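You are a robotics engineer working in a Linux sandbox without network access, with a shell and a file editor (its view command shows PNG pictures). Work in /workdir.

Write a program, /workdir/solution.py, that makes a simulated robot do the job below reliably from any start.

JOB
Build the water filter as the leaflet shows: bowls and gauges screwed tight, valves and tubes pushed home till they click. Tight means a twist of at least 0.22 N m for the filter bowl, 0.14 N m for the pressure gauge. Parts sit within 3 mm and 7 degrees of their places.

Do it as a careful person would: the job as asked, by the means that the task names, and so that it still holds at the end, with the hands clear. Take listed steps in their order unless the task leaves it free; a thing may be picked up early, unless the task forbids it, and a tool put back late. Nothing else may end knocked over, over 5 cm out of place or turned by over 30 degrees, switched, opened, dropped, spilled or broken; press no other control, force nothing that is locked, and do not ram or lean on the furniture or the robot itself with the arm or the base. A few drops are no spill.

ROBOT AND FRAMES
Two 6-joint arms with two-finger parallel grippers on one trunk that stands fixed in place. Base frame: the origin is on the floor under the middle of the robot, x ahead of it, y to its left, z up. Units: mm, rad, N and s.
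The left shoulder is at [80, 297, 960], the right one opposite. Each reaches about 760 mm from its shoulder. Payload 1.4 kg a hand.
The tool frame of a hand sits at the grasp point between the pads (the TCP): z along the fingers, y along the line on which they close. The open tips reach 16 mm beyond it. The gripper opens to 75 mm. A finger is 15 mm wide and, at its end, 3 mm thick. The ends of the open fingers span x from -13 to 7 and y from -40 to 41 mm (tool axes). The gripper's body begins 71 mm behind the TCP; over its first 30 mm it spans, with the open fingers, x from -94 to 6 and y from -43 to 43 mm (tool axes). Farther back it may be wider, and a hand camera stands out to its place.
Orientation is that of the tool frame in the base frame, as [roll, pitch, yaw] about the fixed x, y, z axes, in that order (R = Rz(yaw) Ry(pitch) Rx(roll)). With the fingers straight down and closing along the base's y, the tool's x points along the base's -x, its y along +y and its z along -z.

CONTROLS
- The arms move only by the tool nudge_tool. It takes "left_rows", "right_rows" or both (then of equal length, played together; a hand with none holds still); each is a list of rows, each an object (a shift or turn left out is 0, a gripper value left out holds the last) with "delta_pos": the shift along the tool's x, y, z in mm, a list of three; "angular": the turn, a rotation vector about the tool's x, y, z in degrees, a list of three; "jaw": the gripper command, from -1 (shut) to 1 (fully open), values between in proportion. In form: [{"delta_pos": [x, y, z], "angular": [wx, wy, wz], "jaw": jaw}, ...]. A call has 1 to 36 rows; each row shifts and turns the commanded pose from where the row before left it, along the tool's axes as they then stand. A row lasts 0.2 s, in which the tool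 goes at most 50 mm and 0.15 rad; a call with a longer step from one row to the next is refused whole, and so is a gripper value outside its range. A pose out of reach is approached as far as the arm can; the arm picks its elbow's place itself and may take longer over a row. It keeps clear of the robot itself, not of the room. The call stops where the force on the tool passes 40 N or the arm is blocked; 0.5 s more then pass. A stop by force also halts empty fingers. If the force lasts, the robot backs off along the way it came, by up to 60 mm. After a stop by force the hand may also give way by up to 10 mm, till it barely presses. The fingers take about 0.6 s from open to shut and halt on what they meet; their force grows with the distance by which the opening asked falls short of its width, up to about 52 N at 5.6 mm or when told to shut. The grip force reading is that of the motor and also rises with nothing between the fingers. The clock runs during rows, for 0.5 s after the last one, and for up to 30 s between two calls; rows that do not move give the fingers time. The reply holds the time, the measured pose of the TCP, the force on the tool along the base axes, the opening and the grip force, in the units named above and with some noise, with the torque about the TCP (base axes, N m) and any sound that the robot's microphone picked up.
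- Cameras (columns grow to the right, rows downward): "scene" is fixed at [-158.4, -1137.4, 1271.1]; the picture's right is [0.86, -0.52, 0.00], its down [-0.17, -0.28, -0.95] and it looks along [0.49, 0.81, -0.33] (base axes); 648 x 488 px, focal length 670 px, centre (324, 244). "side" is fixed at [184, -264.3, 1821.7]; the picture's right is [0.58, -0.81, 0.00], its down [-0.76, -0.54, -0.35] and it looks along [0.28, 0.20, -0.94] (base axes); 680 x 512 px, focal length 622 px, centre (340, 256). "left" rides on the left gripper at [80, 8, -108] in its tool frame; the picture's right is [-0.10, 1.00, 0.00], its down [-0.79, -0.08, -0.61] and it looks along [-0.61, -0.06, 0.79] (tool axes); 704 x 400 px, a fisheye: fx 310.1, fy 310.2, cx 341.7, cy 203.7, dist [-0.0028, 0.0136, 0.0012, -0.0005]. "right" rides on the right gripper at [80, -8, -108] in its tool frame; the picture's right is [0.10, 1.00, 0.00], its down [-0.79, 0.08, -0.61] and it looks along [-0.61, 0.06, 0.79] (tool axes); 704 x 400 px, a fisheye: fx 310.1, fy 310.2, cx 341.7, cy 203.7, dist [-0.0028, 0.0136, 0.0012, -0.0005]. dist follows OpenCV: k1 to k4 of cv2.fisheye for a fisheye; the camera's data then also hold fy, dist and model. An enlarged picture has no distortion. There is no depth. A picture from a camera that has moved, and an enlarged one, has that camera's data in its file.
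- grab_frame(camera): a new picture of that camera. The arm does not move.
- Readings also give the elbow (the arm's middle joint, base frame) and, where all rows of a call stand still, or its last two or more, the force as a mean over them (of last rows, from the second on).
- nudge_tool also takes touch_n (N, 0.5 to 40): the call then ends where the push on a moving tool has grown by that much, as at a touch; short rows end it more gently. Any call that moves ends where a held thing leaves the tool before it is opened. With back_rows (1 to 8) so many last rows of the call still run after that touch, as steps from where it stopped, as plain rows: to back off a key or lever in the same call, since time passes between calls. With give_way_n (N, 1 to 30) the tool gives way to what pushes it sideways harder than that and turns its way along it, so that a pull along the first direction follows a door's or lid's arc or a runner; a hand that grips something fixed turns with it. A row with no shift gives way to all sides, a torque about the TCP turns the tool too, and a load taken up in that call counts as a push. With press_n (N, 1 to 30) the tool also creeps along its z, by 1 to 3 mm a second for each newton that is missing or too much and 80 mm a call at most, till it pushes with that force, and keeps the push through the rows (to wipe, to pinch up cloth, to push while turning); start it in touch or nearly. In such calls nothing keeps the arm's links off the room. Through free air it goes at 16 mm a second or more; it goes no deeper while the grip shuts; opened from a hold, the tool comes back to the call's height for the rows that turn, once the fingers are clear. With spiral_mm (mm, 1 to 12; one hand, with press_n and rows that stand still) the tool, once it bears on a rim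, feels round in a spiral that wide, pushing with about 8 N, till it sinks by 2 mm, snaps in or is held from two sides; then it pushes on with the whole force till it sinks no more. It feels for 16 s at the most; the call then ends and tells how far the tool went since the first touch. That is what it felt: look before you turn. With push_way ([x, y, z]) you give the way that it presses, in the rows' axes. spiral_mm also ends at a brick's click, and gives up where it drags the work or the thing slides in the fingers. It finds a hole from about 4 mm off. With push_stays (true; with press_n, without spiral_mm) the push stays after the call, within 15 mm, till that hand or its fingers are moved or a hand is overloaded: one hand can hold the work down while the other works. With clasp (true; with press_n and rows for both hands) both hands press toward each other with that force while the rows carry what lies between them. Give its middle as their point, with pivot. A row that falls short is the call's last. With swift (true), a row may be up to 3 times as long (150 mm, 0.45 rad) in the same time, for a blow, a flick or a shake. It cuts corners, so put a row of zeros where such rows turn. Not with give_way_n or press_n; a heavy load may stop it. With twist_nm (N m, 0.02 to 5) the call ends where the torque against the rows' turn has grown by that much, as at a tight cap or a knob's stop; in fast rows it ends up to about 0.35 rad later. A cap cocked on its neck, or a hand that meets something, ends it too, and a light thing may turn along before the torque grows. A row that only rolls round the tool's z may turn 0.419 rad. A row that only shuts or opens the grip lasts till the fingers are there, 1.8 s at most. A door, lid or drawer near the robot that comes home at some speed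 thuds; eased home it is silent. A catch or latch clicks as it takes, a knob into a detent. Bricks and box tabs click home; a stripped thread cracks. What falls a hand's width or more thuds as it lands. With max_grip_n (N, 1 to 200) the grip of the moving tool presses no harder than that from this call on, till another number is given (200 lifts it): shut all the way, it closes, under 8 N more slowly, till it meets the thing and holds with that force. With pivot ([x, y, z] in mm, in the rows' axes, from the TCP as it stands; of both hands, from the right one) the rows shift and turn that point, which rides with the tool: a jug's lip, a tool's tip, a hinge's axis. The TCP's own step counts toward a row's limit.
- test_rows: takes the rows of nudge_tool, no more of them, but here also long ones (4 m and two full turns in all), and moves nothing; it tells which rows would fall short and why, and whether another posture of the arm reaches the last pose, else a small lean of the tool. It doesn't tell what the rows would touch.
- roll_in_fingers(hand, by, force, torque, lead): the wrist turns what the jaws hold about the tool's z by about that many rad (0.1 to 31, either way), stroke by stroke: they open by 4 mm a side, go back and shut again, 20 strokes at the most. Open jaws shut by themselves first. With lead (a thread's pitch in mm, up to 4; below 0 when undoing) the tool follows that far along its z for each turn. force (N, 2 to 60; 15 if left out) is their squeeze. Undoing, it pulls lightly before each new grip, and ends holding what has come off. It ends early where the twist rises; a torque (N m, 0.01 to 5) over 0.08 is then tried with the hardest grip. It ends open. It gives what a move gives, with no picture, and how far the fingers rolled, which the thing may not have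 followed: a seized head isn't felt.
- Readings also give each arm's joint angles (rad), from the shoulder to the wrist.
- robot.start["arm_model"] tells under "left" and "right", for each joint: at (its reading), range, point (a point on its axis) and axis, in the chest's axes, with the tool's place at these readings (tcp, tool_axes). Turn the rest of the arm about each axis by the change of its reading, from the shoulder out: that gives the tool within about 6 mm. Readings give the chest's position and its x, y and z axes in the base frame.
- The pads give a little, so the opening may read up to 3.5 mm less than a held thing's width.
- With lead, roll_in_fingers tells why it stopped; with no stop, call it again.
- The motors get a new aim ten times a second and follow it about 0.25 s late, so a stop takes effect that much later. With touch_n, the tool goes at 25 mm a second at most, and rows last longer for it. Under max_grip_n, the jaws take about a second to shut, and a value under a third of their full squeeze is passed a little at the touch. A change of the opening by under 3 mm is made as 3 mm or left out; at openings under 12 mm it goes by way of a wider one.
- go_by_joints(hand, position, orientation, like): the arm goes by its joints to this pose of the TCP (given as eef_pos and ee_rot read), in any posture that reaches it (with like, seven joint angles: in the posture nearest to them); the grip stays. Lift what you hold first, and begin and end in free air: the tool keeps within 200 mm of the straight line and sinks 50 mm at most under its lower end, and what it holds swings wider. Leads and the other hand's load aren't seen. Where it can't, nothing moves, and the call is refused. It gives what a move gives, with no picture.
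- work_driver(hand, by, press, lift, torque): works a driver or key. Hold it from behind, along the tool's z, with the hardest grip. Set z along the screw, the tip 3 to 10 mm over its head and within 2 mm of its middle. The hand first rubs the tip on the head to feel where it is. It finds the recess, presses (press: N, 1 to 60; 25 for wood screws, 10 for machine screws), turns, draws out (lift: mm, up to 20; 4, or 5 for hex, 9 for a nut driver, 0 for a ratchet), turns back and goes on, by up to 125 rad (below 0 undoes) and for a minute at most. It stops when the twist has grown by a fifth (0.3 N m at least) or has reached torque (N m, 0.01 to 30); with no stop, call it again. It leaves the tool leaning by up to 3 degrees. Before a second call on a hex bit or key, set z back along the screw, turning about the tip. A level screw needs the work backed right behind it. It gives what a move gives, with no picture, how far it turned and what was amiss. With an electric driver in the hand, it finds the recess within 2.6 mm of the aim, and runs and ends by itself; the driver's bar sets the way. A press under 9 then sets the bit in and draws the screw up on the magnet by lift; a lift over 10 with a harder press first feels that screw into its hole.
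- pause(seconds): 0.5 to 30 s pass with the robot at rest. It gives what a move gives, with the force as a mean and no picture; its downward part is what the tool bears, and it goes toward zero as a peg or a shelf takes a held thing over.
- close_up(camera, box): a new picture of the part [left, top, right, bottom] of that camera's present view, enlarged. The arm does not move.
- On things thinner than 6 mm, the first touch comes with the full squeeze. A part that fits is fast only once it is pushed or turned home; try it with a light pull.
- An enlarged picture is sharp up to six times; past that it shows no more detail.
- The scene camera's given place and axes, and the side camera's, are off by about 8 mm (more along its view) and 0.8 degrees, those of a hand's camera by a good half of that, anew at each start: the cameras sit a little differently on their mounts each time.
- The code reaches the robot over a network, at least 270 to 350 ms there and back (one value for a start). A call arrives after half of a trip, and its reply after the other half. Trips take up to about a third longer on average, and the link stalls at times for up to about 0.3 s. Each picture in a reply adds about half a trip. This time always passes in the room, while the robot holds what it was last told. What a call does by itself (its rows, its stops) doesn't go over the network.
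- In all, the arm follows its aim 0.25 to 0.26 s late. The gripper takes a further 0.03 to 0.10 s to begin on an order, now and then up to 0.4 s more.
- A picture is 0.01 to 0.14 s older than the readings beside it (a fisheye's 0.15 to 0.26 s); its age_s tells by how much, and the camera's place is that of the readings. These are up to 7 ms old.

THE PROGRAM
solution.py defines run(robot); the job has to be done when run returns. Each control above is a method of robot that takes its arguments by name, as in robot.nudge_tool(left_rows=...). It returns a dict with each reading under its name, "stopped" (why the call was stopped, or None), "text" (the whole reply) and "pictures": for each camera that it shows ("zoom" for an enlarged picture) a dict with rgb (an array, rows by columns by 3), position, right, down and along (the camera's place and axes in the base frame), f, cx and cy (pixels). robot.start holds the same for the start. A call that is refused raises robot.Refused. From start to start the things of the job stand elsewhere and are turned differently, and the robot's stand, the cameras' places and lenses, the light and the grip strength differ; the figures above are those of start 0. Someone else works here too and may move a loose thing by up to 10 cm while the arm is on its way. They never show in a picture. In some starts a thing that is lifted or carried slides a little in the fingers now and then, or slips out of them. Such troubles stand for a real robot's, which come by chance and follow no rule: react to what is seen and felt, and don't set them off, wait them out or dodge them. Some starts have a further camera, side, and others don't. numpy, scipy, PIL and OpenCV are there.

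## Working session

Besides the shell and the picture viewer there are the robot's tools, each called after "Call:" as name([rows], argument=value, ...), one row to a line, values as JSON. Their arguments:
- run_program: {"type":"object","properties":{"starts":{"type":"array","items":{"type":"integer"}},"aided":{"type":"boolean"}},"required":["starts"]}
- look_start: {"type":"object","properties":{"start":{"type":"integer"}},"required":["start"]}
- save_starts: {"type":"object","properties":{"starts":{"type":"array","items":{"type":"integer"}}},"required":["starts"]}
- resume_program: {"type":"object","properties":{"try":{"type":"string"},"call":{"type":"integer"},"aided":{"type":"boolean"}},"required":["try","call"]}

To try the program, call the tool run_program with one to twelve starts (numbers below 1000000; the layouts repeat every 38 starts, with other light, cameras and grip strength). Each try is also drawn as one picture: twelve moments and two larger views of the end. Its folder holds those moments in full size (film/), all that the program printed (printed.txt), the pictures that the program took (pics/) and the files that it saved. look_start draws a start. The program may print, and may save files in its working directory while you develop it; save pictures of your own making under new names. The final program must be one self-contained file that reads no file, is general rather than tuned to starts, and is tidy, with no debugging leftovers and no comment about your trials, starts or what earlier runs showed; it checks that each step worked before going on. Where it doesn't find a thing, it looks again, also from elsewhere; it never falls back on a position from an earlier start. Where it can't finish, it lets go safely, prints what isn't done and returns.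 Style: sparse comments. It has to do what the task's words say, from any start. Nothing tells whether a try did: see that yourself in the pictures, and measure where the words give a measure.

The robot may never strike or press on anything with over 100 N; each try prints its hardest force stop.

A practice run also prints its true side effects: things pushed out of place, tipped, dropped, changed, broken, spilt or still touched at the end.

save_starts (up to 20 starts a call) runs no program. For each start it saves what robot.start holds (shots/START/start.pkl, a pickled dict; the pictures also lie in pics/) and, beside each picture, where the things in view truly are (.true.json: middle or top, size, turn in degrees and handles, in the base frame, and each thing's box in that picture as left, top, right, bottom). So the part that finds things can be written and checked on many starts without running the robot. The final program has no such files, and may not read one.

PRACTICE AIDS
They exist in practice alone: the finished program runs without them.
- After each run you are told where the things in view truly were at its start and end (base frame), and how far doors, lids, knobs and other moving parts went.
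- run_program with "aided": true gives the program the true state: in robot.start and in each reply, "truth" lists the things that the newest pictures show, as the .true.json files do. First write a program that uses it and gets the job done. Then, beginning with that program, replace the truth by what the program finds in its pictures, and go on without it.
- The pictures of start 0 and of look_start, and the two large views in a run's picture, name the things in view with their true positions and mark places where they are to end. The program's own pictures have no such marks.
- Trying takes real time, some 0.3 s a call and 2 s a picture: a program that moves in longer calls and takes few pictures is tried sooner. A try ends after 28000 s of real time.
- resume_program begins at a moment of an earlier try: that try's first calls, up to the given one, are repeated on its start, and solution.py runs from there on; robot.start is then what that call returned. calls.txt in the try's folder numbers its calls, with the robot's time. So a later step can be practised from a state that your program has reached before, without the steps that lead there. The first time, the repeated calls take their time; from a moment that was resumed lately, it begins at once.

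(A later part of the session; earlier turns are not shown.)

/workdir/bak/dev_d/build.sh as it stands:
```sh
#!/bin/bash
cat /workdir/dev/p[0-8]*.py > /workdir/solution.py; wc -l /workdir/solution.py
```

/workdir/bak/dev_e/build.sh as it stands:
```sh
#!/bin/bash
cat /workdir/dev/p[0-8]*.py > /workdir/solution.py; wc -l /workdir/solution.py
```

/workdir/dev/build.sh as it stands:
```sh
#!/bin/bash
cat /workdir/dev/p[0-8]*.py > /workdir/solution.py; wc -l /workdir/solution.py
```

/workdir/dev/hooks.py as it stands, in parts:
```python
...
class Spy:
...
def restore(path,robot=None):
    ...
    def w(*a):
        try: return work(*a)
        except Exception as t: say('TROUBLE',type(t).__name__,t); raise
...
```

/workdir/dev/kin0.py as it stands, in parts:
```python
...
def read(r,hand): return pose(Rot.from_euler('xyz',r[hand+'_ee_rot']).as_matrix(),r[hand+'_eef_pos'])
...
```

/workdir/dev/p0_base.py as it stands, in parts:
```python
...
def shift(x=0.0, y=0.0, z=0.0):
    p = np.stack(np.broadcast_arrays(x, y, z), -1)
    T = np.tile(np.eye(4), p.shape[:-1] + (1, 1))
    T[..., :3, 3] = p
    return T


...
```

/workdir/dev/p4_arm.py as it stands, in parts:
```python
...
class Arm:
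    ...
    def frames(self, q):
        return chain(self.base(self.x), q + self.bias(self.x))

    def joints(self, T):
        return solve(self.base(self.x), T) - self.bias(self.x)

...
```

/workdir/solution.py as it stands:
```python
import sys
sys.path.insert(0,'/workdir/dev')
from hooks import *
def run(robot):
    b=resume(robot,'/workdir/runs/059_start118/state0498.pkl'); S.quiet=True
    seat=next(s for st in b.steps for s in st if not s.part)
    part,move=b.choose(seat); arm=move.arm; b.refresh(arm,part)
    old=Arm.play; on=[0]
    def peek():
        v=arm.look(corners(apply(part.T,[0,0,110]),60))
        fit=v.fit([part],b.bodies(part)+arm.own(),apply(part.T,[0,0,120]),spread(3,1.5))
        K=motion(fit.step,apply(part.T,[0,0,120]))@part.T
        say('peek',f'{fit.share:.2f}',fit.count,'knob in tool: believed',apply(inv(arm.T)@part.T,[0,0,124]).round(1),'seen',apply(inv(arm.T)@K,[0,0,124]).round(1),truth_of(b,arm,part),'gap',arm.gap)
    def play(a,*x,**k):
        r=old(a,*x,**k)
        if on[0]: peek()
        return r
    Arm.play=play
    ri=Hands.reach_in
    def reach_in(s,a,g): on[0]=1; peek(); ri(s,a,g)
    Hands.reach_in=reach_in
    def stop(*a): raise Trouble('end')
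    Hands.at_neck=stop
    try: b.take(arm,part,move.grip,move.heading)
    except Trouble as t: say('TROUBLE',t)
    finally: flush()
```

```bash
cd /workdir/dev; cat p8_job.py hooks.py; cat g.sh lg.sh tr.sh sub.py
```

```text
# ---------------------------------------------------------------- the job

# where to try a fitting, in turn: along the camera's line of sight, which is known least well, and across it
TRIES = [spot for r, first in ((1.3, 0), (2.4, 0), (1.3, 0.5), (3.2, 0.5))
         for spot in [(0, 0)] * 2 + [(1.2 * r * np.cos(a), r * np.sin(a)) for a in (first + np.array([0, 3, 1, 4, 2, 5])) * 60 * DEG]]
# pitch, grip force, and the rise of the twist (N m) that counts as tight
THREADS = {BOWL: (3.0, 28.0, 0.26), GAUGE: (1.67, 20.0, 0.16)}


class Job(Hands):
    """Puts each part into its seat."""

    def __init__(self, robot):
        super().__init__(robot)
        self.steps = steps()

    def poise(self, arm, seat, goal):
        """Lines the held part up just over its fitting."""
        if seat.kind is GASKET:
            for above in range(9, -1, -3):
                if self.squashed(arm):
                    arm.line(shift(z=seat.entry + above) @ goal @ inv(arm.load[1]), 6.0)
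                    arm.play([arm.command] * 2)
            if self.at_neck(arm) and arm.squeeze < 15:
                arm.grip(25.0)
            return self.align(arm, shift(z=seat.entry + 4.5) @ goal, rise=4.0)
        arm.settle(shift(z=seat.lift) @ goal @ inv(arm.load[1]), 4.0)
        self.check_grip(arm)
        if seat.kind is BOWL:
            self.align(arm, shift(z=seat.lift - 5) @ goal, 2.2)
        self.align(arm, shift(z=seat.entry + 7) @ goal)

    def enter(self, arm, seat, goal):
        """Lowers the held part into its fitting; where it lands on the rim, it is tried a little aside."""
        depth, ring, look = min(seat.entry - seat.free, 7), seat.kind is GASKET, True
        inside = seat.entry - 0.55 * depth
        for count, (along, across) in enumerate(TRIES, 1):
            if look:
                self.poise(arm, seat, goal)
            sight = unit((goal - arm.camera(arm.x))[:3, 3] * [1, 1, 0])
            aim = shift(*(along * sight + across * np.cross(Z, sight) + (seat.entry - depth - 2) * Z)) @ goal
            arm.hop(aim @ inv(arm.load[1]), arm.load[1][:3, 3], (depth + 8) * Z, free=False)
            look = ring or count % 8 == 0 or (self.held(arm) - goal)[2, 3] < inside
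            if look:
                arm.relax()
                seen = self.look_over(arm, goal[:3, 3]) or not ring or self.measure_grip(arm)
                off = between(goal, self.held(arm))
                raised = off[2] + seat.kind.solids[0].r * norm(off[3:5])
                if seen and off[2] < inside and raised < seat.entry - 1.5 - ring and norm(off[:2]) < 7 and norm(off[3:5]) < 8 * DEG:
                    return
                arm.line(shift(z=seat.entry + 4 - off[2]) @ arm.T, 5.0)
                if ring:
                    self.measure_grip(arm)
        raise Trouble(f'the {seat.kind.name} does not go in')

    def push(self, arm, force):
        """Bears straight down on the held part, and eases off again."""
        lead, ramp = arm.lead(arm.q, arm.load[1][:3, 3], force), np.linspace(0, 1, int(force / 3) + 3)
        return arm.play([arm.q + u * lead for u in (*ramp[1:], 1, 1, 1, *ramp[-2::-1], 0)], free=False)

    def fit_gasket(self, arm, seat, goal):
        self.enter(arm, seat, goal)
        self.lower(arm, goal, seat.drop - 2)
        self.let_go(arm)

    def fit_cartridge(self, arm, seat, goal):
        self.enter(arm, seat, goal)
        self.lower(arm, goal, -3)
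        self.push(arm, 6.0)
        self.let_go(arm)

    def fit_plug(self, arm, seat, goal):
        """A valve or a tube is pushed ever harder till it clicks."""
        self.enter(arm, seat, goal)
        clicks = arm.clicks
        self.lower(arm, goal, seat.free - 1)
        for force in (6, 12, 17, 22, 27, 32, 36):
            self.push(arm, force)
            if arm.clicks > clicks:
                seat.begun.fast = True
                return self.let_go(arm)
        raise Trouble(f'the {seat.kind.name} does not click')

    def fit_threaded(self, arm, seat, goal):
        self.enter(arm, seat, goal)
        self.lower(arm, goal, seat.free - 1)
        self.let_go(arm)
        seat.begun.T, seat.strokes = shift(z=seat.free) @ seat.T, []

    def tighten(self, seat, part):
        """Takes a new hold of a part that stands on its thread, and screws it down."""
        arm, grasp, angle = Planner(self, part).wrench(part.T)
        self.use(arm)
        self.travel(arm, arm.joints(part.T @ grasp @ shift(z=-STANDOFF)), part.kind.widths.min() + SPARE + 2)
        self.fix(arm, self.look_seat(arm, part), part.centre)
        self.reach_in(arm, part.T @ grasp)
        tight, needed = 0, THREADS[part.kind][2]
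        for _ in np.arange(0, 6.5, angle / (2 * np.pi)):
            turns, twist = self.stroke(arm, seat, grasp, angle)
            tight += turns > 2.4 and twist > np.median([t for n, t in seat.strokes if n <= 2.4]) + needed
            if tight == 2:
                arm.line(arm.T @ shift(z=-STANDOFF))
                return arm
            arm.follow([arm.joints(part.T @ rz(-a) @ grasp) for a in np.linspace(angle, 0, 7)[1:]], 30.0)
            arm.settle(part.T @ grasp, 2.0)
        raise Trouble(f'the {part.kind.name} does not get tight')

    def stroke(self, arm, seat, grasp, angle):
        """Grips, turns and opens again; the pads slip once the part is well tight. Returns the turns so far and the twist."""
        part, (pitch, force, _), turns = seat.begun, THREADS[seat.kind], seat.turns + angle / (2 * np.pi)
        axis = apply(inv(grasp), grasp[2, 3] * Z)
        arm.grip(force * np.clip(1 + 0.3 * (turns - 3.6), 1, 1.5))
        if abs(arm.gap - part.kind.widths.min()) > 6:
            raise Trouble(f'the fingers missed the {part.kind.name}')
        way = [arm.joints(shift(z=-pitch * a / (2 * np.pi)) @ part.T @ rz(-a) @ grasp) for a in np.linspace(0, angle, 7)[1:]]
        aims = [q + arm.lead(q, axis, 2.5) for q in arm.paced(way, 20.0)]
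        stopped = arm.play([*aims, aims[-1]], free=False)
        twist = arm.twist(axis)
        arm.relax()
        arm.relax(part.kind.widths.min() + SPARE + 2)
        if stopped:
            raise Trouble(f'the hand was stopped while turning the {part.kind.name}')
        part.T = shift(z=-min(pitch * angle / (2 * np.pi), part.T[2, 3] - seat.T[2, 3])) @ part.T
        seat.strokes.append((turns, twist))
        return turns, twist

    def look_seat(self, arm, part):
        ends = [(0, np.clip(part.centre[1] + y, -180, 180), DECK) for y in (-110, 110)]
        return arm.look(np.vstack([corners(part.centre, part.radius + 10), ends]))

    def check(self, arm, seat, part, high=0.0):
        """Whether the part is seen in its seat, or up to so high above it. If not, it is noted as it was seen, or as lost."""
        seen = None
        for turn in range(4):
            part.T = shift(z=high / 2) @ seat.T
            if turn or norm(arm.T[:3, 3] - part.centre) > 200:
                self.face(arm, part.centre, 240, 0.3 + turn)
            view = self.look_seat(arm, part)
            if self.fix(arm, view, part.centre):
                view.contrast, prior = 0.01, spread([2.5, 2.5, 2.5 + high / 3], 3) * (1 if turn < 2 else 8)
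                fit = view.fit([part], self.bodies(part) + arm.own(), part.centre, spun(prior, part.kind, part.T))
                if fit.share > (0.35 if part.kind is GAUGE else 0.55) and fit.count > 25:
                    seen, rise = motion(fit.step, part.centre) @ part.T, np.clip(fit.step[2], -high / 2, high / 2)
                    if norm(fit.step[:3] - rise * Z) < 3 and norm(fit.step[3:]) < 6 * DEG:
                        part.T = shift(z=rise) @ part.T
                        return True
        part.home, part.T = seat.T, seen
        return False

    def choose(self, seat):
        self.survey()
        loose = [p for p in self.placed(seat.kind) if not p.fitted]
        others = [s for step in self.steps for s in step if s.kind is seat.kind and not s.part]
        free = [p for p in loose if seat.holds(p.T)] or [p for p in loose if not any(s.holds(p.T) for s in others)]
        for part in sorted(free, key=lambda p: norm(p.centre - seat.T[:3, 3])):
            with contextlib.suppress(Trouble):
                return part, Planner(self, part).plan(seat)
        raise Trouble(f'no {seat.kind.name} can be taken')

    def place(self, seat):
        """Takes a part to the seat, by way of rests on the bench if need be. Returns the arm that did it."""
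        fit = (self.fit_gasket if seat.kind is GASKET else self.fit_cartridge if seat.kind in CARTRIDGES
               else self.fit_threaded if seat.kind in THREADS else self.fit_plug)
        for _ in range(8):
            part, move = self.choose(seat)
            if self.refresh(move.arm, part):
                self.take(move.arm, part, move.grip, move.heading)
                if move.last:
                    seat.begun = part
                    if not self.at_neck(move.arm):
                        self.bring(move.arm, shift(z=seat.lift) @ move.goal)
                    fit(move.arm, seat, move.goal)
                    return move.arm
                self.put_down(move.arm, move.goal)
        raise Trouble('too many moves')

    def stays(self, arm, seat):
        """Whether an earlier try has left a part at the seat that need not be taken out again."""
        part, threaded = seat.begun, seat.kind in THREADS
        if not part or not seat.holds(part.home if part.T is None else part.T):
            return False
        sound = part.fast or (seat.turns < 6 if threaded else seat.kind not in VALVES + TUBES)
        return self.check(arm, seat, part, seat.free * threaded) and sound

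    def fill(self, seat):
        arm = self.arms[int(seat.T[1, 3] < 0)]
        if not self.stays(arm, seat):
            arm = self.place(seat)
        if seat.kind in THREADS:
            arm = self.tighten(seat, seat.begun)
        if not self.check(arm, seat, seat.begun):
            raise Trouble(f'the {seat.kind.name} is not in its seat')
        seat.part, seat.begun.fitted = seat.begun, True
        for arm in self.arms:
            arm.snags = []

    def withdraw(self):
        """Puts down what a hand holds, and takes the hands off the work."""
        for arm in self.arms:
            arm.snags.append(arm.T)
            with contextlib.suppress(Trouble, self.robot.Refused):
                if arm.load and self.at_neck(arm):
                    self.let_go(arm)
                if arm.load:
                    arm.relax()
                    self.lift(arm)
                    self.put_down(arm, Planner(self, arm.load[0]).spare(arm))
            with contextlib.suppress(Trouble, self.robot.Refused):
                if not arm.load:
                    self.back_off(arm)

    def attempt(self, work, *arguments):
        try:
            work(*arguments)
            return True
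        except (Trouble, self.robot.Refused) as trouble:
            print(f'Trying again: {trouble}.')
            self.withdraw()
            return False

    def build(self):
        if not all(any(self.attempt(self.calibrate, arm) for _ in range(3)) for arm in self.arms):
            return
        self.survey()
        self.find_furniture()
        self.surveyed = True
        for step in self.steps:
            for _, seat, _ in itertools.product(range(4), step, range(2)):
                if not seat.part:
                    self.attempt(self.fill, seat)
            if not all(seat.part for seat in step):
                return

    def park(self):
        for arm in self.arms:
            if arm.load:
                self.let_go(arm)
            self.travel(arm, self.rest_pose(arm))


def run(robot):
    job = Job(robot)
    job.build()
    any(job.attempt(job.park) for _ in range(3))
    left = [seat.kind.name for step in job.steps for seat in step if not seat.part]
    print('Not fitted: ' + ', '.join(left) + '.' if left else 'The water filter is built.')
import dv, os, time, pickle, functools
from dv import *
class S: out=None; n=0; calls=0; t0=time.time(); sim=0; truth=None; M=None; pic=None; fits=[]; quiet=False; lastview=None; bench=None
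def say(*a): print(f'[{S.calls:4d} {time.time()-S.t0:5.0f}s]',*a,flush=True,file=S.out)
def d6(d): return (np.asarray(d)/[1,1,1,DEG,DEG,DEG]).round(1)
S.known=[]; S.active=None; S.troubles=[]; S.cap=12; S.same=5
def watch():
    if S.M is None or S.bench is None: return
    p=S.active; here=None
    if p is not None:
        a=next((a for a in S.bench.arms if a.load and a.load[0] is p),None)
        here=apply(a.T@a.load[1] if a else p.T if p.T is not None else p.home,p.middle)
    for t in S.truth:
        c=np.array(t['centre'])-S.M
        old=min((k for k in S.known if k[0]==t['name']),key=lambda k:norm(k[1]-c),default=None)
        if old is not None and norm(old[1]-c)>30: old=None
        if here is not None and p.kind.name in t['name'] and norm(c-here)<35:
            S.known=[k for k in S.known if k is not old]; continue
        if old is None: S.known.append([t['name'],c,t['yaw'],t.get('tilt',0)]); continue
        dy=(t['yaw']-old[2]+180)%360-180
        if norm(old[1]-c)>1.9 or abs(dy)>1.5 or abs(t.get('tilt',0)-old[3])>2:
            say('   NUDGED',t['name'],old[1],'by',c-old[1],'yaw',dy,'tilt',t.get('tilt')); old[1:]=c,t['yaw'],t.get('tilt',0)
class Spy:
    def __init__(s,robot):
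        S.out=open('log.txt','a'); s.r=robot; s.start=robot.start; s.Refused=robot.Refused; os.makedirs('rec',exist_ok=True); s.took(robot.start)
    def took(s,r):
        if 'truth' in r:
            S.truth=r['truth']
            g=[t['centre'] for t in r['truth'] if 'gasket' in t['name']]
            if S.M is None and len(g)==3: S.M=np.mean(g,0)*[1,1,0]+[150,0,740]
            watch()
    def __getattr__(s,name):
        def call(**kw):
            r=getattr(s.r,name)(**kw); S.calls+=1; s.took(r)
            if r.get('stopped'): say('   STOP',name,str(r['stopped'])[:200])
            snd=[l for l in r.get('text','').splitlines() if l and not l.startswith(('left','right','time','chest','stop')) and name!='close_up']
            if snd: say('   TEXT',snd,{k:v for k,v in r.items() if not k.startswith(('left','right','time','chest','text','pictures','truth','stopped'))})
            S.last=r
            if name=='close_up': S.pic=r['pictures']['zoom']
            return r
        return call
@(lambda f:(setattr(Arm,'play',(lambda old:lambda *a,**k:f(old,*a,**k))(Arm.play)),f)[1])
def _trace(old,a,path,gap=None,free=True,**k):
    T0=a.T
    try: return old(a,path,gap,free,**k)
    finally:
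        T=a.T; G=a.frames(path[-1])[-1]; b=S.bench; who=sys._getframe(2).f_code.co_name
        fr=sys._getframe(2); names=[]
        while fr and len(names)<3:
            if '/p' in fr.f_code.co_filename[-20:]: names.append(fr.f_code.co_name)
            fr=fr.f_back
        room=clearance(*a.balls(a.q[None]),b.bodies(S.active),-10)[0] if b else 0
        with open('trace.txt','a') as f: print(S.calls,a.name[0],'<'.join(names),len(path),'at',T[:3,3].round(1),'moved',d6(between(T0,T)),'short',d6(between(T,G)),rel(a),'room %.1f'%room,'q',a.q.round(2),file=f)
def flush():
    if S.lastview is None: return
    v,meta=S.lastview; S.lastview=None
    meta['fits']=S.fits; S.fits=[]; meta['T1']=v.T; meta['balance']=v.balance
    pickle.dump(meta,open(f'rec/{meta["n"]:04d}.pkl','wb'))
def hook(cls,name):
    def deco(f):
        old=getattr(cls,name); setattr(cls,name,lambda *a,**k: f(old,*a,**k)); return f
    return deco
@hook(Arm,'look')
def _(old,arm,*a,**k):
    flush(); v=old(arm,*a,**k); p=S.pic
    S.lastview=v,dict(n=S.calls,pic={k:x for k,x in p.items() if k!='rgb'},jpg=cv2.imencode('.jpg',p['rgb'][:,:,::-1],[cv2.IMWRITE_JPEG_QUALITY,96,cv2.IMWRITE_JPEG_SAMPLING_FACTOR,cv2.IMWRITE_JPEG_SAMPLING_FACTOR_444])[1],
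        T0=v.T,hand=arm.name,tool=arm.T,gap=arm.gap,truth=S.truth,M=S.M,q=arm.q,x=arm.x,P=arm.P,parts=[(q.kind.name,q.T,q.fitted) for q in S.bench.parts] if S.bench else None)
    return v
@hook(View,'fit')
def _(old,v,bodies,others,pivot,prior,*a,**k):
    F=old(v,bodies,others,pivot,prior,*a,**k)
    P,s,pa,pb=v.edges([b.at(motion(F.step,pivot)@b.T) for b in bodies],others)
    name=next((k.name for k in KINDS if k.solids is bodies[0].solids),'manifold' if bodies[0].solids is MANIFOLD.solids else 'other')
    if len(P):
        off,like,n=v.offsets(P,s,pa,pb,3); S.fits.append((name,F.share,F.count,v.pixel(P).astype(np.float32),(abs(off)<1.3+v.f/1500)&(like>0.35)))
    if not S.quiet: say(f'      fit {name} share {F.share:.2f} n {F.count} step',d6(F.step),'sd',d6(np.sqrt(np.diag(prior))),f'f {v.f:.0f}')
    return F
KINDS=[GASKET,BOWL,GAUGE,*CARTRIDGES,*VALVES,*TUBES]
def compare(part):
    if S.truth is None or S.M is None or part.T is None: return ''
    c=apply(part.T,[0,0,part.kind.height/2]); ts=[t for t in S.truth if part.kind.name in t['name']]
    if not ts: return 'no truth'
    t=min(ts,key=lambda t:norm(np.array(t['centre'])-S.M-c))
    return f"err {(c-(np.array(t['centre'])-S.M)).round(1)} yaw {np.arctan2(part.T[1,2],part.T[0,2])/DEG:.0f}/{t['yaw']} tilt {np.arccos(np.clip(part.T[2,2],-1,1))/DEG:.1f}/{t['tilt']}"
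@hook(Bench,'see')
def _(old,b,arm,view,part,*a,**k):
    r=old(b,arm,view,part,*a,**k); say('   see',part.kind.name,r,(part.centre.round(1),compare(part)) if r else ''); return r
@hook(Bench,'__init__')
def _(old,b,*a): old(b,*a); S.bench=b
@hook(Bench,'route')
def _(old,b,*a):
    t=time.time(); r=old(b,*a)
    if time.time()-t>3: say('   route',len(r),f'{time.time()-t:.1f}s')
    return r
def state(arm): return ' '.join(f'{n} {(arm.x[s]/([1,1,1,DEG,DEG,DEG] if n in("base","mount") else DEG)).round(2)}' for n,s in dict(base=BASE,off=OFFSET,sag=SAG,lash=LASH,mount=MOUNT).items())
import io
REG=[*KINDS,*[k.solids for k in KINDS],*[k.hull for k in KINDS],MANIFOLD,LEAFLET.solids,LEAFLET.hull,RACK.solids,HOLDER.solids]
def save(b):
    class P(pickle.Pickler):
        def persistent_id(s,o):
            if isinstance(o,Spy): return -1
            return next((i for i,r in enumerate(REG) if r is o),None) if isinstance(o,(list,Body)) else None
    for a in b.arms: a.reply={k:v for k,v in a.reply.items() if k!='pictures'}
    with open(f'state{S.calls:04d}.pkl','wb') as f: P(f).dump((b,S.calls,S.M))
def restore(path,robot=None):
    class U(pickle.Unpickler):
        def persistent_load(s,i): return robot if i==-1 else REG[i]
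    b,S.calls,S.M=U(open(path,'rb')).load(); S.bench=b
    for p in b.parts:
        Body.__init__(p,p.kind.solids,p.T,p.kind.hull)
        if not hasattr(p,'home'): p.home=p.kind.rests[0]
        if not hasattr(p,'fast'): p.fast=False
        if not hasattr(p,'taken'): p.taken=p.gripped
    for a in b.arms:
        if not hasattr(a,'snags'): a.snags=[]
        if not hasattr(a,'skews'): a.skews=[]
        if not hasattr(a,'borne'): a.borne=a.squeeze=0
    for s in sum(getattr(b,'steps',[]),[]):
        if not hasattr(s,'strokes'): s.strokes,s.begun=[],s.part
    if not hasattr(b,'surveyed'):
        b.surveyed=True; b.steps=steps()
        for a in b.arms: a.clicks=0
        for st in b.steps:
            for s in st: s.part=next((p for p in b.parts if p.fitted and p.kind is s.kind and norm(p.T[:3,3]-s.T[:3,3])<9),None)
    return b

def resume(robot,run):
    spy=Spy(robot); b=restore(run if run.endswith('.pkl') else sorted(glob.glob(f'/workdir/runs/{run}*/state*.pkl'))[-1],spy)
    b.__class__=globals().get('Job',Hands); return b
def rel(arm):
    r=arm.reply; n=arm.name
    return f"F {np.round(r[n+'_contact_force'],1)} M {np.round(r[n+'_torque'],2)} gap {r[n+'_finger_gap']:.1f} grip {r[n+'_grasp_force']:.1f}"
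def held(arm):
    p,G=arm.load; T=arm.T@G; q=Part(p.kind); q.T=T
    return f'held at {T[:3,3].round(1)} lean {(T[:2,2]/DEG).round(1)} '+compare(q)
def snap(arm,points):
    v=arm.look(points); return v

@hook(Arm,'grip')
def _(old,arm,*a,**k):
    r=old(arm,*a,**k); say('   grip',rel(arm)); return r
@hook(Arm,'settle')
def _(old,arm,goal,tol=1.0,point=(0,0,0),*a,**k):
    n=S.calls; r=old(arm,goal,tol,point,*a,**k)
    if S.calls>n and not S.quiet: say(f'      settle {S.calls-n} calls tol {tol} left',d6(between(arm.T@shift(*point),goal@shift(*point))))
    return r
@hook(Hands,'see_held')
def _(old,b,arm,*a,**k):
    r=old(b,arm,*a,**k); say('   see_held',r,held(arm)); return r

def truth_of(b,arm,part):
    if S.truth is None: return ''
    c=part.centre if part.T is not None else apply(arm.T@arm.load[1],part.middle)
    ts=[t for t in S.truth if part.kind.name in t['name']]
    if not ts: return 'no truth'
    t=min(ts,key=lambda t:norm(np.array(t['centre'])-S.M-c)); return f"TRUE {np.array(t['centre'])-S.M} yaw {t['yaw']} tilt {t['tilt']}"

def old_state(b):
    for a in b.arms: a.x[2]+=1.0
    for p in b.parts:
        if p.T is not None: p.T=shift(z=1.0)@p.T
@hook(Planner,'plan')
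def _(old,p,seat):
    t=time.time(); m=old(p,seat); k=p.kind
    say(f'plan {k.name} at {p.part.centre.round()} c{m.cost:.1f} {m.arm.name} h{k.levels[m.grip]:.0f} t{k.tilts[m.grip]/DEG:.0f} {m.heading/DEG:.0f}','seat' if m.last else f'rest {m.goal[:3,3].round()} {m.goal[2,2]:.0f}',f'{time.time()-t:.1f}s'); return m
@hook(Arm,'hop')
def _(old,arm,goal,point,back,**k):
    r=old(arm,goal,point,back,**k)
    if k or getattr(S,'hops',0): say('   peck' if k else '   hop',d6(between(goal@shift(*point),arm.T@shift(*point))),f'el {arm.q[2]:.2f}',rel(arm) if k else '')
    return r
@hook(Hands,'lower')
def _(old,b,arm,goal,h,*a):
    r=old(b,arm,goal,h,*a); say(f'   lower to {h:.1f} got',(b.held(arm)[:3,3]-goal[:3,3]).round(1),rel(arm)); return r
@hook(Arm,'twist')
def _(old,arm,*a):
    r=old(arm,*a); say(f'   twist {r:.2f}',rel(arm)); return r
@hook(Job,'check')
def _(old,b,arm,seat,part,*a):
    r=old(b,arm,seat,part,*a); q=Part(part.kind); q.T=seat.T
    say('check',part.kind.name,r,None if part.T is None else d6(between(seat.T,part.T)),truth_of(b,arm,q),'want',apply(seat.T,[0,0,part.kind.height/2])); return r
@hook(Job,'fill')
def _(old,b,seat):
    try: return old(b,seat)
    finally: save(b)
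def feet(name):
    return [(np.round(np.array(t['centre'][:2])-S.M[:2]).tolist(),t['foot_top_z'][0]-740,t['yaw'],t['tilt']) for t in S.truth if name in t['name'] and t['foot_top_z'][0]>760 and np.hypot(*(np.array(t['centre'][:2])-S.M[:2]))<200]

@hook(Job,'push')
def _(old,b,arm,f):
    r=old(b,arm,f); say('   push',f,'z %.1f'%b.held(arm)[2,3],rel(arm)); return r
@hook(Job,'attempt')
def _(old,b,work,*a):
    def w(*a):
        try: return work(*a)
        except Exception as t: say('TROUBLE',type(t).__name__,t); raise
    r=old(b,w,*a)
    if not r:
        save(b); S.troubles.append(sum(bool(s.part) for st in b.steps for s in st))
        if len(S.troubles)>=S.cap or S.troubles.count(S.troubles[-1])>=S.same: say('ABORT'); raise Abort()
    return r
@hook(Job,'find_furniture')
def _(old,b):
    old(b); b.surveyed=True; say('surveyed; lost',[p.kind.name for p in b.lost()]); save(b)
@hook(Hands,'put_down')
def _(old,b,arm,T):
    p=arm.load[0]; old(b,arm,T); say('put',p.kind.name,p.centre.round(1)); save(b)
@hook(Job,'enter')
def _(old,b,arm,seat,goal):
    n=S.calls; save(b); old(b,arm,seat,goal); say('entered',seat.kind.name,S.calls-n,'calls')
def carry_on(b):
    try:
        for step in b.steps:
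            for _, seat, _ in itertools.product(range(4), step, range(2)):
                if not seat.part: b.attempt(b.fill, seat)
            if not all(seat.part for seat in step): break
        b.attempt(b.park); say('LEFT',[s.kind.name for st in b.steps for s in st if not s.part])
    except Abort: pass
    finally: flush()
def whole(robot,upto=None):
    S.quiet=True
    if upto: old=dv.steps; dv.steps=lambda: old()[:upto]
    try: dv.run(Spy(robot)); say('LEFT',[s.kind.name for st in S.bench.steps for s in st if not s.part])
    except Abort: pass
    finally: flush()

@hook(Hands,'take')
def _(old,b,arm,part,*a):
    S.active=part; return old(b,arm,part,*a)

@hook(Planner,'wrench')
def _(old,p,T):
    t=time.time(); a,g,s=old(p,T); say(f'wrench {a.name} z',g[:3,2].round(2),f'span {s/DEG:.0f} {time.time()-t:.1f}s'); return a,g,s

@hook(Job,'choose')
def _(old,b,seat):
    try: r=old(b,seat); S.none=0; return r
    except Trouble:
        S.none=getattr(S,'none',0)+1
        if S.none>=2: say('ABORT'); save(b); raise Abort()
        raise
class Abort(Exception): pass
#!/bin/bash
# g.sh RUN_startS from to [regex] [width]
awk -v a=$2 -v b=$3 '{n=substr($0,2,4)+0} n>=a && n<=b' /workdir/runs/$1/log.txt | grep -v "TEXT \['stops so\|route" | grep -E "${4:-.}" | sed 's/held at//; s/yaw [-0-9./]* //; s/M \[[^]]*\]//; s/array//; s/ *[0-9]*s\]/]/; s/  */ /g; s/; the commanded pose.*//' | cut -c1-${5:-150}
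#!/bin/bash
# lg.sh RUN [grep-args]: short log
for d in /workdir/runs/$1*; do echo "== $d"; sed -n '/plan /,$p' $d/log.txt | grep -v "TEXT \['stops so\|   see [a-z ]*True\|route\|fit " | grep -E "${2:-.}" | sed 's/held at//; s/yaw [-0-9./]* //; s/  */ /g' | cut -c1-${3:-150}; done
#!/bin/bash
awk -v a=$2 -v b=$3 '$1>=a && $1<=b' /workdir/runs/$1/trace.txt | sed 's/  */ /g; s/\[ /[/g; s/ q \[.*//; s/M \[[^]]*\]//' | cut -c1-210
def sub(f,a,b,n=1):
    s=open(f).read(); assert s.count(a)>=1,(f,a); open(f,'w').write(s.replace(a,b) if n==0 else s.replace(a,b,n))
def cut(f,a,b,new):
    s=open(f).read(); i=s.index(a); j=s.index(b,i+1) if b else len(s); open(f,'w').write(s[:i]+new+s[j:])
```

```bash
cd /workdir; cp -r dev bak/dev_f; dev/build.sh; python3 -c "import ast;ast.parse(open('solution.py').read())"
```

```text
1839 /workdir/solution.py
```

Call:
run_program(starts=[153,155])

```text
start 153: the program ran to its end; ended at 3246 s after 1425 calls; force stops 0; side effects: none; picture: runs/061_start153/film.png
truly, at the start (base frame, mm): bowl gasket middle [415.0, 173.0, 755.0], turned -90.0 degrees; sediment cartridge middle [430.0, 405.0, 782.0], turned 173.0 degrees; bowl gasket middle [415.0, 85.0, 755.0], turned -90.0 degrees; carbon cartridge middle [368.0, 260.0, 782.0], turned -136.0 degrees; bowl gasket middle [415.0, -3.0, 755.0], turned -90.0 degrees; polishing cartridge middle [519.0, 492.0, 782.0], turned -70.0 degrees; filter bowl middle [368.0, -351.0, 767.0], turned 0.0 degrees; filter bowl middle [441.0, -165.0, 767.0], turned -39.0 degrees; filter bowl middle [691.0, -197.0, 767.0], turned 144.0 degrees; pressure gauge middle [446.0, 270.0, 757.0], turned 8.0 degrees; inlet valve middle [371.0, 490.0, 751.0], turned -59.0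 degrees; inlet tube middle [492.0, -280.0, 781.0], turned -90.0 degrees; pressure gauge middle [567.0, 399.0, 757.0], turned 127.0 degrees; outlet valve middle [489.0, -42.0, 751.0], turned -2.0 degrees; outlet tube middle [548.0, -280.0, 781.0], turned -90.0 degrees
truly, at the end (base frame, mm): bowl gasket middle [572.0, 165.0, 773.0], turned -2.0 degrees; sediment cartridge middle [574.0, 165.0, 832.0], turned 157.0 degrees; bowl gasket middle [572.0, 85.0, 773.0], turned -3.0 degrees; carbon cartridge middle [572.0, 85.0, 832.0], turned -166.0 degrees; bowl gasket middle [573.0, 5.0, 773.0], turned -52.0 degrees; polishing cartridge middle [574.0, 5.0, 832.0], turned -70.0 degrees; filter bowl middle [573.0, 5.0, 839.0], turned 178.0 degrees; filter bowl middle [573.0, 165.0, 839.0], turned -168.0 degrees; filter bowl middle [573.0, 85.0, 839.0], turned 177.0 degrees; pressure gauge middle [594.0, 233.0, 787.0], turned -66.0 degrees; inlet valve middle [528.0, 233.0, 798.0], turned -91.0 degrees; inlet tube middle [532.0, 233.0, 842.0], turned -31.0 degrees; pressure gauge middle [594.0, -63.0, 787.0], turned 158.0 degrees; outlet valve middle [528.0, -63.0, 798.0], turned -90.0 degrees; outlet tube middle [532.0, -63.0, 842.0], turned -75.0 degrees
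Trying again: the gasket is not in its seat.
Trying again: the hand is held back.
The water filter is built.

start 155: the program ran to its end; ended at 3109 s after 1340 calls; force stops 0; side effects: none; picture: runs/061_start155/film.png
truly, at the start (base frame, mm): bowl gasket middle [365.0, 73.0, 755.0], turned -90.0 degrees; sediment cartridge middle [477.0, 387.0, 782.0], turned -14.0 degrees; bowl gasket middle [365.0, -15.0, 755.0], turned -90.0 degrees; carbon cartridge middle [409.0, 202.0, 782.0], turned -73.0 degrees; bowl gasket middle [365.0, -103.0, 755.0], turned -90.0 degrees; polishing cartridge middle [301.0, 312.0, 782.0], turned 3.0 degrees; filter bowl middle [361.0, -469.0, 767.0], turned 143.0 degrees; filter bowl middle [324.0, -341.0, 767.0], turned -166.0 degrees; filter bowl middle [539.0, -248.0, 767.0], turned 163.0 degrees; pressure gauge middle [551.0, 189.0, 757.0], turned -168.0 degrees; inlet valve middle [327.0, 213.0, 751.0], turned -163.0 degrees; inlet tube middle [442.0, -380.0, 781.0], turned -90.0 degrees; pressure gauge middle [356.0, 412.0, 757.0], turned 0.0 degrees; outlet valve middle [370.0, -205.0, 751.0], turned -128.0 degrees; outlet tube middle [498.0, -380.0, 781.0], turned -90.0 degrees; leaflet middle [704.0, -15.0, 873.0], turned -90.0 degrees
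truly, at the end (base frame, mm): bowl gasket middle [523.0, 65.0, 773.0], turned -14.0 degrees; sediment cartridge middle [523.0, 64.0, 832.0], turned -14.0 degrees; bowl gasket middle [522.0, -15.0, 773.0], turned -151.0 degrees; carbon cartridge middle [523.0, -16.0, 832.0], turned -103.0 degrees; bowl gasket middle [524.0, -95.0, 773.0], turned 104.0 degrees; polishing cartridge middle [523.0, -95.0, 832.0], turned -72.0 degrees; filter bowl middle [523.0, -95.0, 839.0], turned -107.0 degrees; filter bowl middle [523.0, -15.0, 839.0], turned 156.0 degrees; filter bowl middle [523.0, 65.0, 840.0], turned -176.0 degrees; pressure gauge middle [544.0, 133.0, 787.0], turned 169.0 degrees; inlet valve middle [478.0, 133.0, 798.0], turned -90.0 degrees; inlet tube middle [482.0, 133.0, 842.0], turned -43.0 degrees; pressure gauge middle [544.0, -163.0, 787.0], turned 8.0 degrees; outlet valve middle [478.0, -163.0, 798.0], turned -90.0 degrees; outlet tube middle [482.0, -163.0, 842.0], turned -90.0 degrees
The water filter is built.
```

View /workdir/runs/061_start153/film.png

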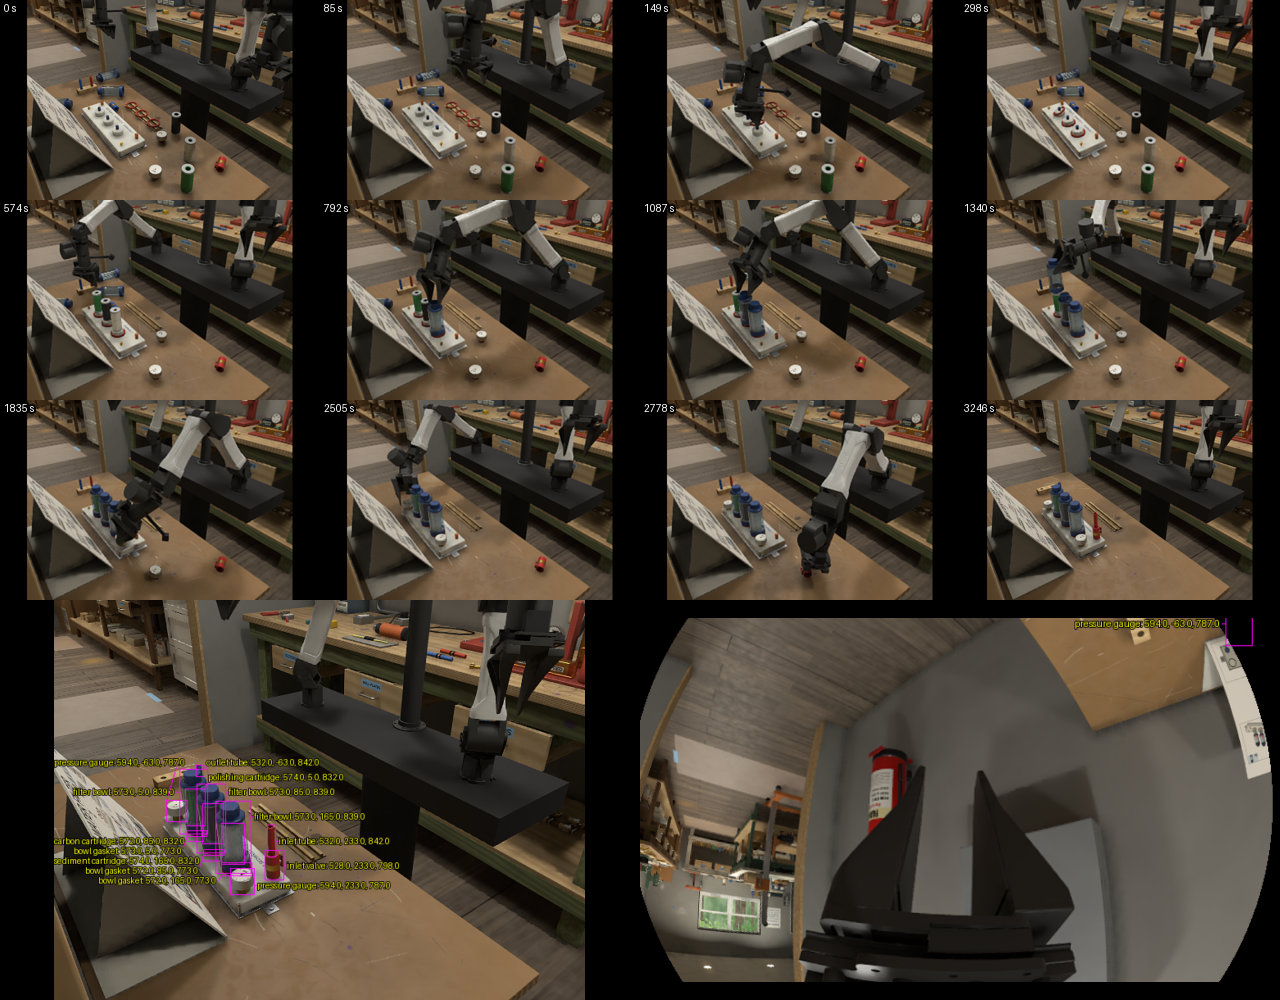

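```bash
cd /workdir; cp solution.py bak/solution_061.py; ls runs/061_start153 | head -20; cat runs/061_start153/printed.txt; ls runs/061_start153/film
```

```text
calls.txt
film
film.png
pics
printed.txt
solution.py
Trying again: the gasket is not in its seat.
Trying again: the hand is held back.
The water filter is built.
00_0s.png
01_85s.png
02_149s.png
03_298s.png
04_574s.png
05_792s.png
06_1087s.png
07_1340s.png
08_1835s.png
09_2505s.png
10_2778s.png
11_3246s.png
```

```bash
cd /workdir; dev/tr.sh 059_start118 498 514; dev/g.sh 059_start118 490 520; dev/tr.sh 060_start118 498 530 | head -30; dev/g.sh 060_start118 490 540 | head -40
```

```text
499 r follow<travel<face 19 at [132.7 -291.2 135.9] moved [148.8 -302.9 -66.6 25.1 -30. -77.6] short [2. -2.3 -2.1 -0.3 -0.4 -0.9] F [-8.9 0.2 -0.4]  gap 48.6 grip 0.1 room 25.0
501 r follow<travel<take 16 at [151.8 -387.9 58.3] moved [18.8 -96.2 -78.5 9.4 -20.3 38.1] short [0.7 2.7 -0.9 1.4 -0.4 0.5] F [0. 0.9 2.9]  gap 48.6 grip 0.1 room 25.0
504 r follow<line<settle 7 at [177. -387.7 39.1] moved [25.1 0.1 -19.2 1.5 0. -0.4] short [-1. 0.5 -2.3 -0.3 0.5 -0.4] F [-11.5 4.3 2.5]  gap 48.6 grip 0.0 room 18.1
505 r hop<settle<reach_in 9 at [177.3 -383.5 39. ] moved [6.6 0.5 -3.8 0.1 -0.1 -0.1] short [-0.2 -1.1 -2. 0.1 0.6 -0.4] F [-10.2 4.8 4.4]  gap 45.9 grip 0.0 room 19.0
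506 r follow<line<settle 6 at [189. -382.4 30.9] moved [11.7 1.1 -8.1 -0.5 -0.1 0.2] short [-1.4 -1. -3.1 -0.7 0.7 0. ] F [-11.6 5.2 3.2]  gap 45.9 grip 0.0 room 10.9
507 r grip<take<place 1 at [189.1 -382.4 30.9] moved [0.2 -0. 0. -0.1 0.1 -0.1] short [-1.6 -0.8 -2.9 -0.4 0.5 0.1] F [-11.8 6.5 2.7]  gap 0.0 grip 36.2 room 25.0
508 r grip<take<place 2 at [189.2 -382.3 30.9] moved [0.1 0.1 -0. -0. -0. 0. ] short [-1.6 -0.6 -2.9 -0.4 0.5 0.1] F [-11.2 4.4 4. ]  gap 0.0 grip 36.1 room 25.0
509 l relax<back_off<withdraw 2 at [-289.9 581.1 370.1] moved [-1.9 -1. -0.5 -0.3 0.2 0.2] short [1.9 1.1 0.5 0.4 -0.2 -0.2] F [2.1 0.4 1.5]  gap 47.0 grip 0.2 room 25.0
510 r relax<back_off<withdraw 2 at [189.4 -382.3 31.4] moved [0.2 0.1 0.5 0. 0. 0.1] short [-0. 0.4 -0.5 -0.1 -0. -0.1] F [-3.6 1.5 1.8]  gap 13.0 grip 0.1 room 24.4
511 r follow<back_off<withdraw 7 at [184.1 -379.8 62.3] moved [-5.4 2.5 31. 0.4 0.8 -0. ] short [0.2 0.8 6.2 -0.2 -0.3 0.7] F [10.4 -5.3 -2.8]  gap 13.0 grip 0.1 room 25.0
512 r follow<back_off<withdraw 7 at [181.1 -378. 98.6] moved [-3. 1.7 36.3 0.2 0.1 -0.2] short [0.3 -0.1 2.6 0.2 0.5 -0.6] F [10.2 -5.4 -1.9]  gap 13.0 grip 0.1 room 25.0
513 r follow<back_off<withdraw 7 at [181.1 -377.7 137.1] moved [-0. 0.3 38.5 -0. 0.1 0. ] short [-0.8 0.1 2.3 0.1 0.2 0. ] F [0.7 0.4 -4.2]  gap 13.0 grip 0.0 room 25.0
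514 r follow<travel<face 9 at [48.4 -293.3 256.5] moved [-132.7 84.4 119.4 -18.6 15.8 20.4] short [-3.3 -0.1 -1.4 -0.6 0.7 0.5] F [8.1 -4.9 2.8]  gap 13.0 grip 0.0 room 25.0
[ 493] grip F [5. 1.3 4.8] gap 33.2 grip 24.4
[ 494] twist 0.52 F [ 0.2 -3.2 0.3] gap 32.7 grip 24.1
[ 498] check bowl True [0. 0. 0. 0. 0. 0.] TRUE [ 8. 0. 99.] tilt 0 want [ 8.5 0. 99.5]
[ 498] plan bowl at [ 192. -322. 27.] c10.2 right h124 t90 52 seat 0.8s
[ 500] see bowl True (([ 190.8, -319.9, 26.4]), 'err [-0.1 0.2 -0.6] tilt 90.7/91')
[ 502] see bowl True (([ 189.9, -321.1, 26.3]), 'err [-1.1 -1.1 -0.7] tilt 90.6/91')
[ 503] see bowl True (([ 189.9, -321.1, 26.4]), 'err [-1. -1. -0.6] tilt 90.6/91')
[ 508] grip F [-11.2 4.4 4. ] gap 0.0 grip 36.1
[ 508] TROUBLE Trouble the fingers missed the bowl
[ 516] see bowl True (([ 281.9, -313. , 26.4]), 'err [ 0.9 -0.9 -0.7] tilt 90.9/91')
[ 516] TROUBLE Trouble no bowl can be taken
[ 518] ABORT
[ 518] TROUBLE Abort 
499 r follow<travel<face 19 at [133.2 -291.1 136.3] moved [149.3 -302.8 -66.1 25.4 -29.9 -77.6] short [1.5 -2.5 -2.5 -0.6 -0.3 -1. ] F [0.1 0. 2.4]  gap 48.6 grip 0.0 room 25.0
501 r follow<travel<take 16 at [149.7 -388.4 55.6] moved [16.1 -96.8 -81.8 9.3 -20.2 37.8] short [2.5 3.1 1.6 1.4 -0.6 0.6] F [0.8 0.3 2.7]  gap 48.6 grip 0.1 room 25.0
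502 r hop<settle<take 8 at [150.3 -388.6 59.2] moved [5.2 -2.1 -3.9 -0.1 -0.1 -0.2] short [-0. 1.7 -1. 0.3 0.2 0.5] F [-9.3 4.5 2.4]  gap 48.6 grip 0.0 room 25.0
503 r hop<settle<take 8 at [152.1 -386.6 60.1] moved [6.6 -1. -3. 0.1 -0.1 0. ] short [-0.7 0.8 -2.6 -0.1 0.4 -0. ] F [-7.1 3.8 1.1]  gap 48.6 grip 0.2 room 25.0
507 r follow<line<settle 7 at [178.4 -381.4 40.5] moved [26.1 5.2 -20.1 0.8 0.4 -0.3] short [-0.9 -2.6 -4.2 -0.3 0.6 -0.7] F [-11.5 5.1 3.8]  gap 48.6 grip 0.0 room 19.5
509 r hop<settle<reach_in 8 at [178.8 -383.1 38.9] moved [6.9 -1.6 -3.3 -0.1 -0.3 -0.2] short [-1.4 -1.7 -2.7 0.2 0.8 -0.6] F [-10.3 5.5 3. ]  gap 48.6 grip 0.0 room 17.8
511 r follow<line<settle 6 at [189.5 -382. 31.8] moved [10.7 1.1 -7.1 -0.4 -0.1 0.2] short [-1.3 -1. -4.2 -0.2 1. -0.4] F [-12. 5. 4.4]  gap 48.6 grip 0.0 room 10.6
513 r grip<take 1 at [193.8 -383.7 35.7] moved [4.3 -1.8 3.9 -0.2 -1.2 -0.2] short [-5.5 1. -7.2 0. 1.9 -0.1] F [4.2 -3.3 2.6]  gap 31.6 grip 50.9 room 21.5
515 r grip<take 2 at [193.7 -383.7 35.6] moved [-0.1 0. -0.2 0. 0. -0. ] short [0.5 -1.4 -0.6 -0.1 0. -0.5] F [4. -3.2 3.1]  gap 31.6 grip 51.0 room 21.3
[ 498] plan bowl at [ 192. -322. 27.] c10.2 right h124 t90 52 seat 0.9s
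[ 500] see bowl True (([ 190.6, -320. , 26.3]), 'err [-0.4 0.1 -0.7] tilt 90.8/91')
[ 504] see bowl True (([ 189.7, -320.7, 26.1]), 'err [-1.2 -0.6 -0.9] tilt 90.7/91')
[ 505] see bowl True (([ 189.8, -320.7, 26.1]), 'err [-1.1 -0.7 -0.9] tilt 90.7/91')
[ 506] peek 0.68 64 knob in tool: believed [-0.3 -1.4 56.2] seen [-2.7 0.3 59.4] TRUE [ 191. -321. 27.] tilt 91 gap 48.6
[ 508] peek 0.56 52 knob in tool: believed [-2.6 -1.4 22.9] seen [-2.5 -0.6 22.1] TRUE [ 191. -321. 27.] tilt 91 gap 48.6
[ 510] peek 0.70 64 knob in tool: believed [-0.7 -0.5 21.7] seen [ 0.6 9. 32. ] TRUE [ 209. -319. 27.] tilt 91 gap 48.6
[ 512] peek 0.70 64 knob in tool: believed [-0.6 -1.4 8.9] seen [ 1.5 7. 18.9] TRUE [ 207. -319. 27.] tilt 91 gap 48.6
[ 514] peek 0.79 55 knob in tool: believed [ 1.6 -7.1 7.9] seen [ 2.5 -0.2 18.9] TRUE [ 207. -320. 29.] tilt 94 gap 31.6
[ 516] peek 0.79 55 knob in tool: believed [ 1.5 -7. 7.9] seen [ 2.5 -0.1 18.9] TRUE [ 207. -320. 29.] tilt 94 gap 31.6
[ 516] grip F [ 4. -3.2 3.1] gap 31.6 grip 51.0
[ 516] TROUBLE end
```

```bash
cd /workdir; awk '$1>=501 && $1<=506' runs/059_start118/trace.txt | sed 's/.* q \[/q [/' ; cat > /tmp/h1.py <<'E'
import sys; sys.path.insert(0,'/workdir/dev')
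from hooks import *
import re,glob
b=restore('/workdir/runs/059_start118/state0498.pkl')
a=b.arms[1]
for l in open('/workdir/runs/059_start118/trace.txt'):
    if l.startswith(('504','505','506')):
        q=np.array(l.split('q [')[1].rstrip(']\n').split(),float)
        T=a.frames(q)[-1]; up=a.joints(T@shift(z=-9))-a.joints(T)
        print(q,up.round(3))
# distribution of elbow in hops of reach_in over run 059
v=[]
for f in glob.glob('/workdir/runs/059*/trace.txt'):
    for l in open(f):
        if 'hop<' in l:
            q=np.array(l.split('q [')[1].rstrip(']\n').split(),float); a=b.arms[l.split()[1]=='r']
            T=a.frames(q)[-1]; up=a.joints(T@shift(z=-9))-a.joints(T)
            v.append((abs(up).max(),'reach_in' in l))
v=np.array(v); print(len(v),np.quantile(v[:,0],[.1,.5,.9,.97,.99,1]).round(3)); w=v[v[:,1]>0]; print(len(w),np.quantile(w[:,0],[.1,.5,.9,.97,.99,1]).round(3))
E
OMP_NUM_THREADS=1 python3 /tmp/h1.py
```

```text
q [-0.51  1.18  1.08  0.04  0.48 -1.2 ]
q [-0.48  1.34  0.83  0.12  0.48 -1.23]
q [-0.48  1.33  0.85  0.11  0.48 -1.24]
q [-0.47  1.42  0.7   0.16  0.47 -1.24]
[-0.48  1.34  0.83  0.12  0.48 -1.23] [-0.01 -0.05  0.08 -0.03  0.01  0.01]
[-0.48  1.33  0.85  0.11  0.48 -1.24] [-0.01 -0.05  0.07 -0.03  0.01  0.01]
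[-0.47  1.42  0.7   0.16  0.47 -1.24] [-0.01 -0.06  0.1  -0.04  0.01  0.01]
1910 [0.02 0.03 0.04 0.05 0.06 0.09]
264 [0.02 0.03 0.04 0.05 0.07 0.09]
```

```bash
cd /workdir; grep -n TROUBLE runs/059*/log.txt | sed 's/runs\///; s/log.txt:[0-9]*//' | cut -c1-130
```

```text
059_start114/:[ 663  1453s] TROUBLE Trouble the gauge is not as it was
059_start114/:[1144  2523s] TROUBLE Trouble the inlet valve is not as it was
059_start114/:[1332  2955s] TROUBLE Trouble the part could not be lined up
059_start114/:[1367  3025s] TROUBLE Trouble no outlet tube can be taken
059_start114/:[1369  3029s] TROUBLE Abort 
059_start115/:[ 146   275s] TROUBLE Trouble the hand is held back
059_start115/:[1386  2981s] TROUBLE Trouble the hand is held back
059_start117/:[ 624  1344s] TROUBLE Trouble the hand was stopped while turning the bowl
059_start118/:[ 508  1076s] TROUBLE Trouble the fingers missed the bowl
059_start118/:[ 516  1088s] TROUBLE Trouble no bowl can be taken
059_start118/:[ 518  1092s] TROUBLE Abort 
059_start119/:[ 785  1771s] TROUBLE Trouble the gauge is not as it was
059_start121/:[ 442   998s] TROUBLE Trouble the bowl is not as it was
059_start121/:[ 708  1604s] TROUBLE Trouble the gauge slipped out of the fingers
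059_start121/:[ 738  1660s] TROUBLE Trouble the gauge is not as it was
059_start121/:[ 823  1839s] TROUBLE Trouble the fingers missed the gauge
059_start122/:[ 241   495s] TROUBLE Trouble the bowl is not as it was
059_start122/:[ 258   519s] TROUBLE Trouble the hand is held back
059_start122/:[1449  3278s] TROUBLE Trouble the inlet tube does not click
059_start125/:[ 733  1649s] TROUBLE Trouble the gauge is not as it was
059_start125/:[1009  2307s] TROUBLE Trouble the gauge slipped out of the fingers
059_start125/:[1084  2464s] TROUBLE Trouble the gauge has slid in the fingers
059_start125/:[1351  3002s] TROUBLE Trouble the inlet valve is not as it was
```

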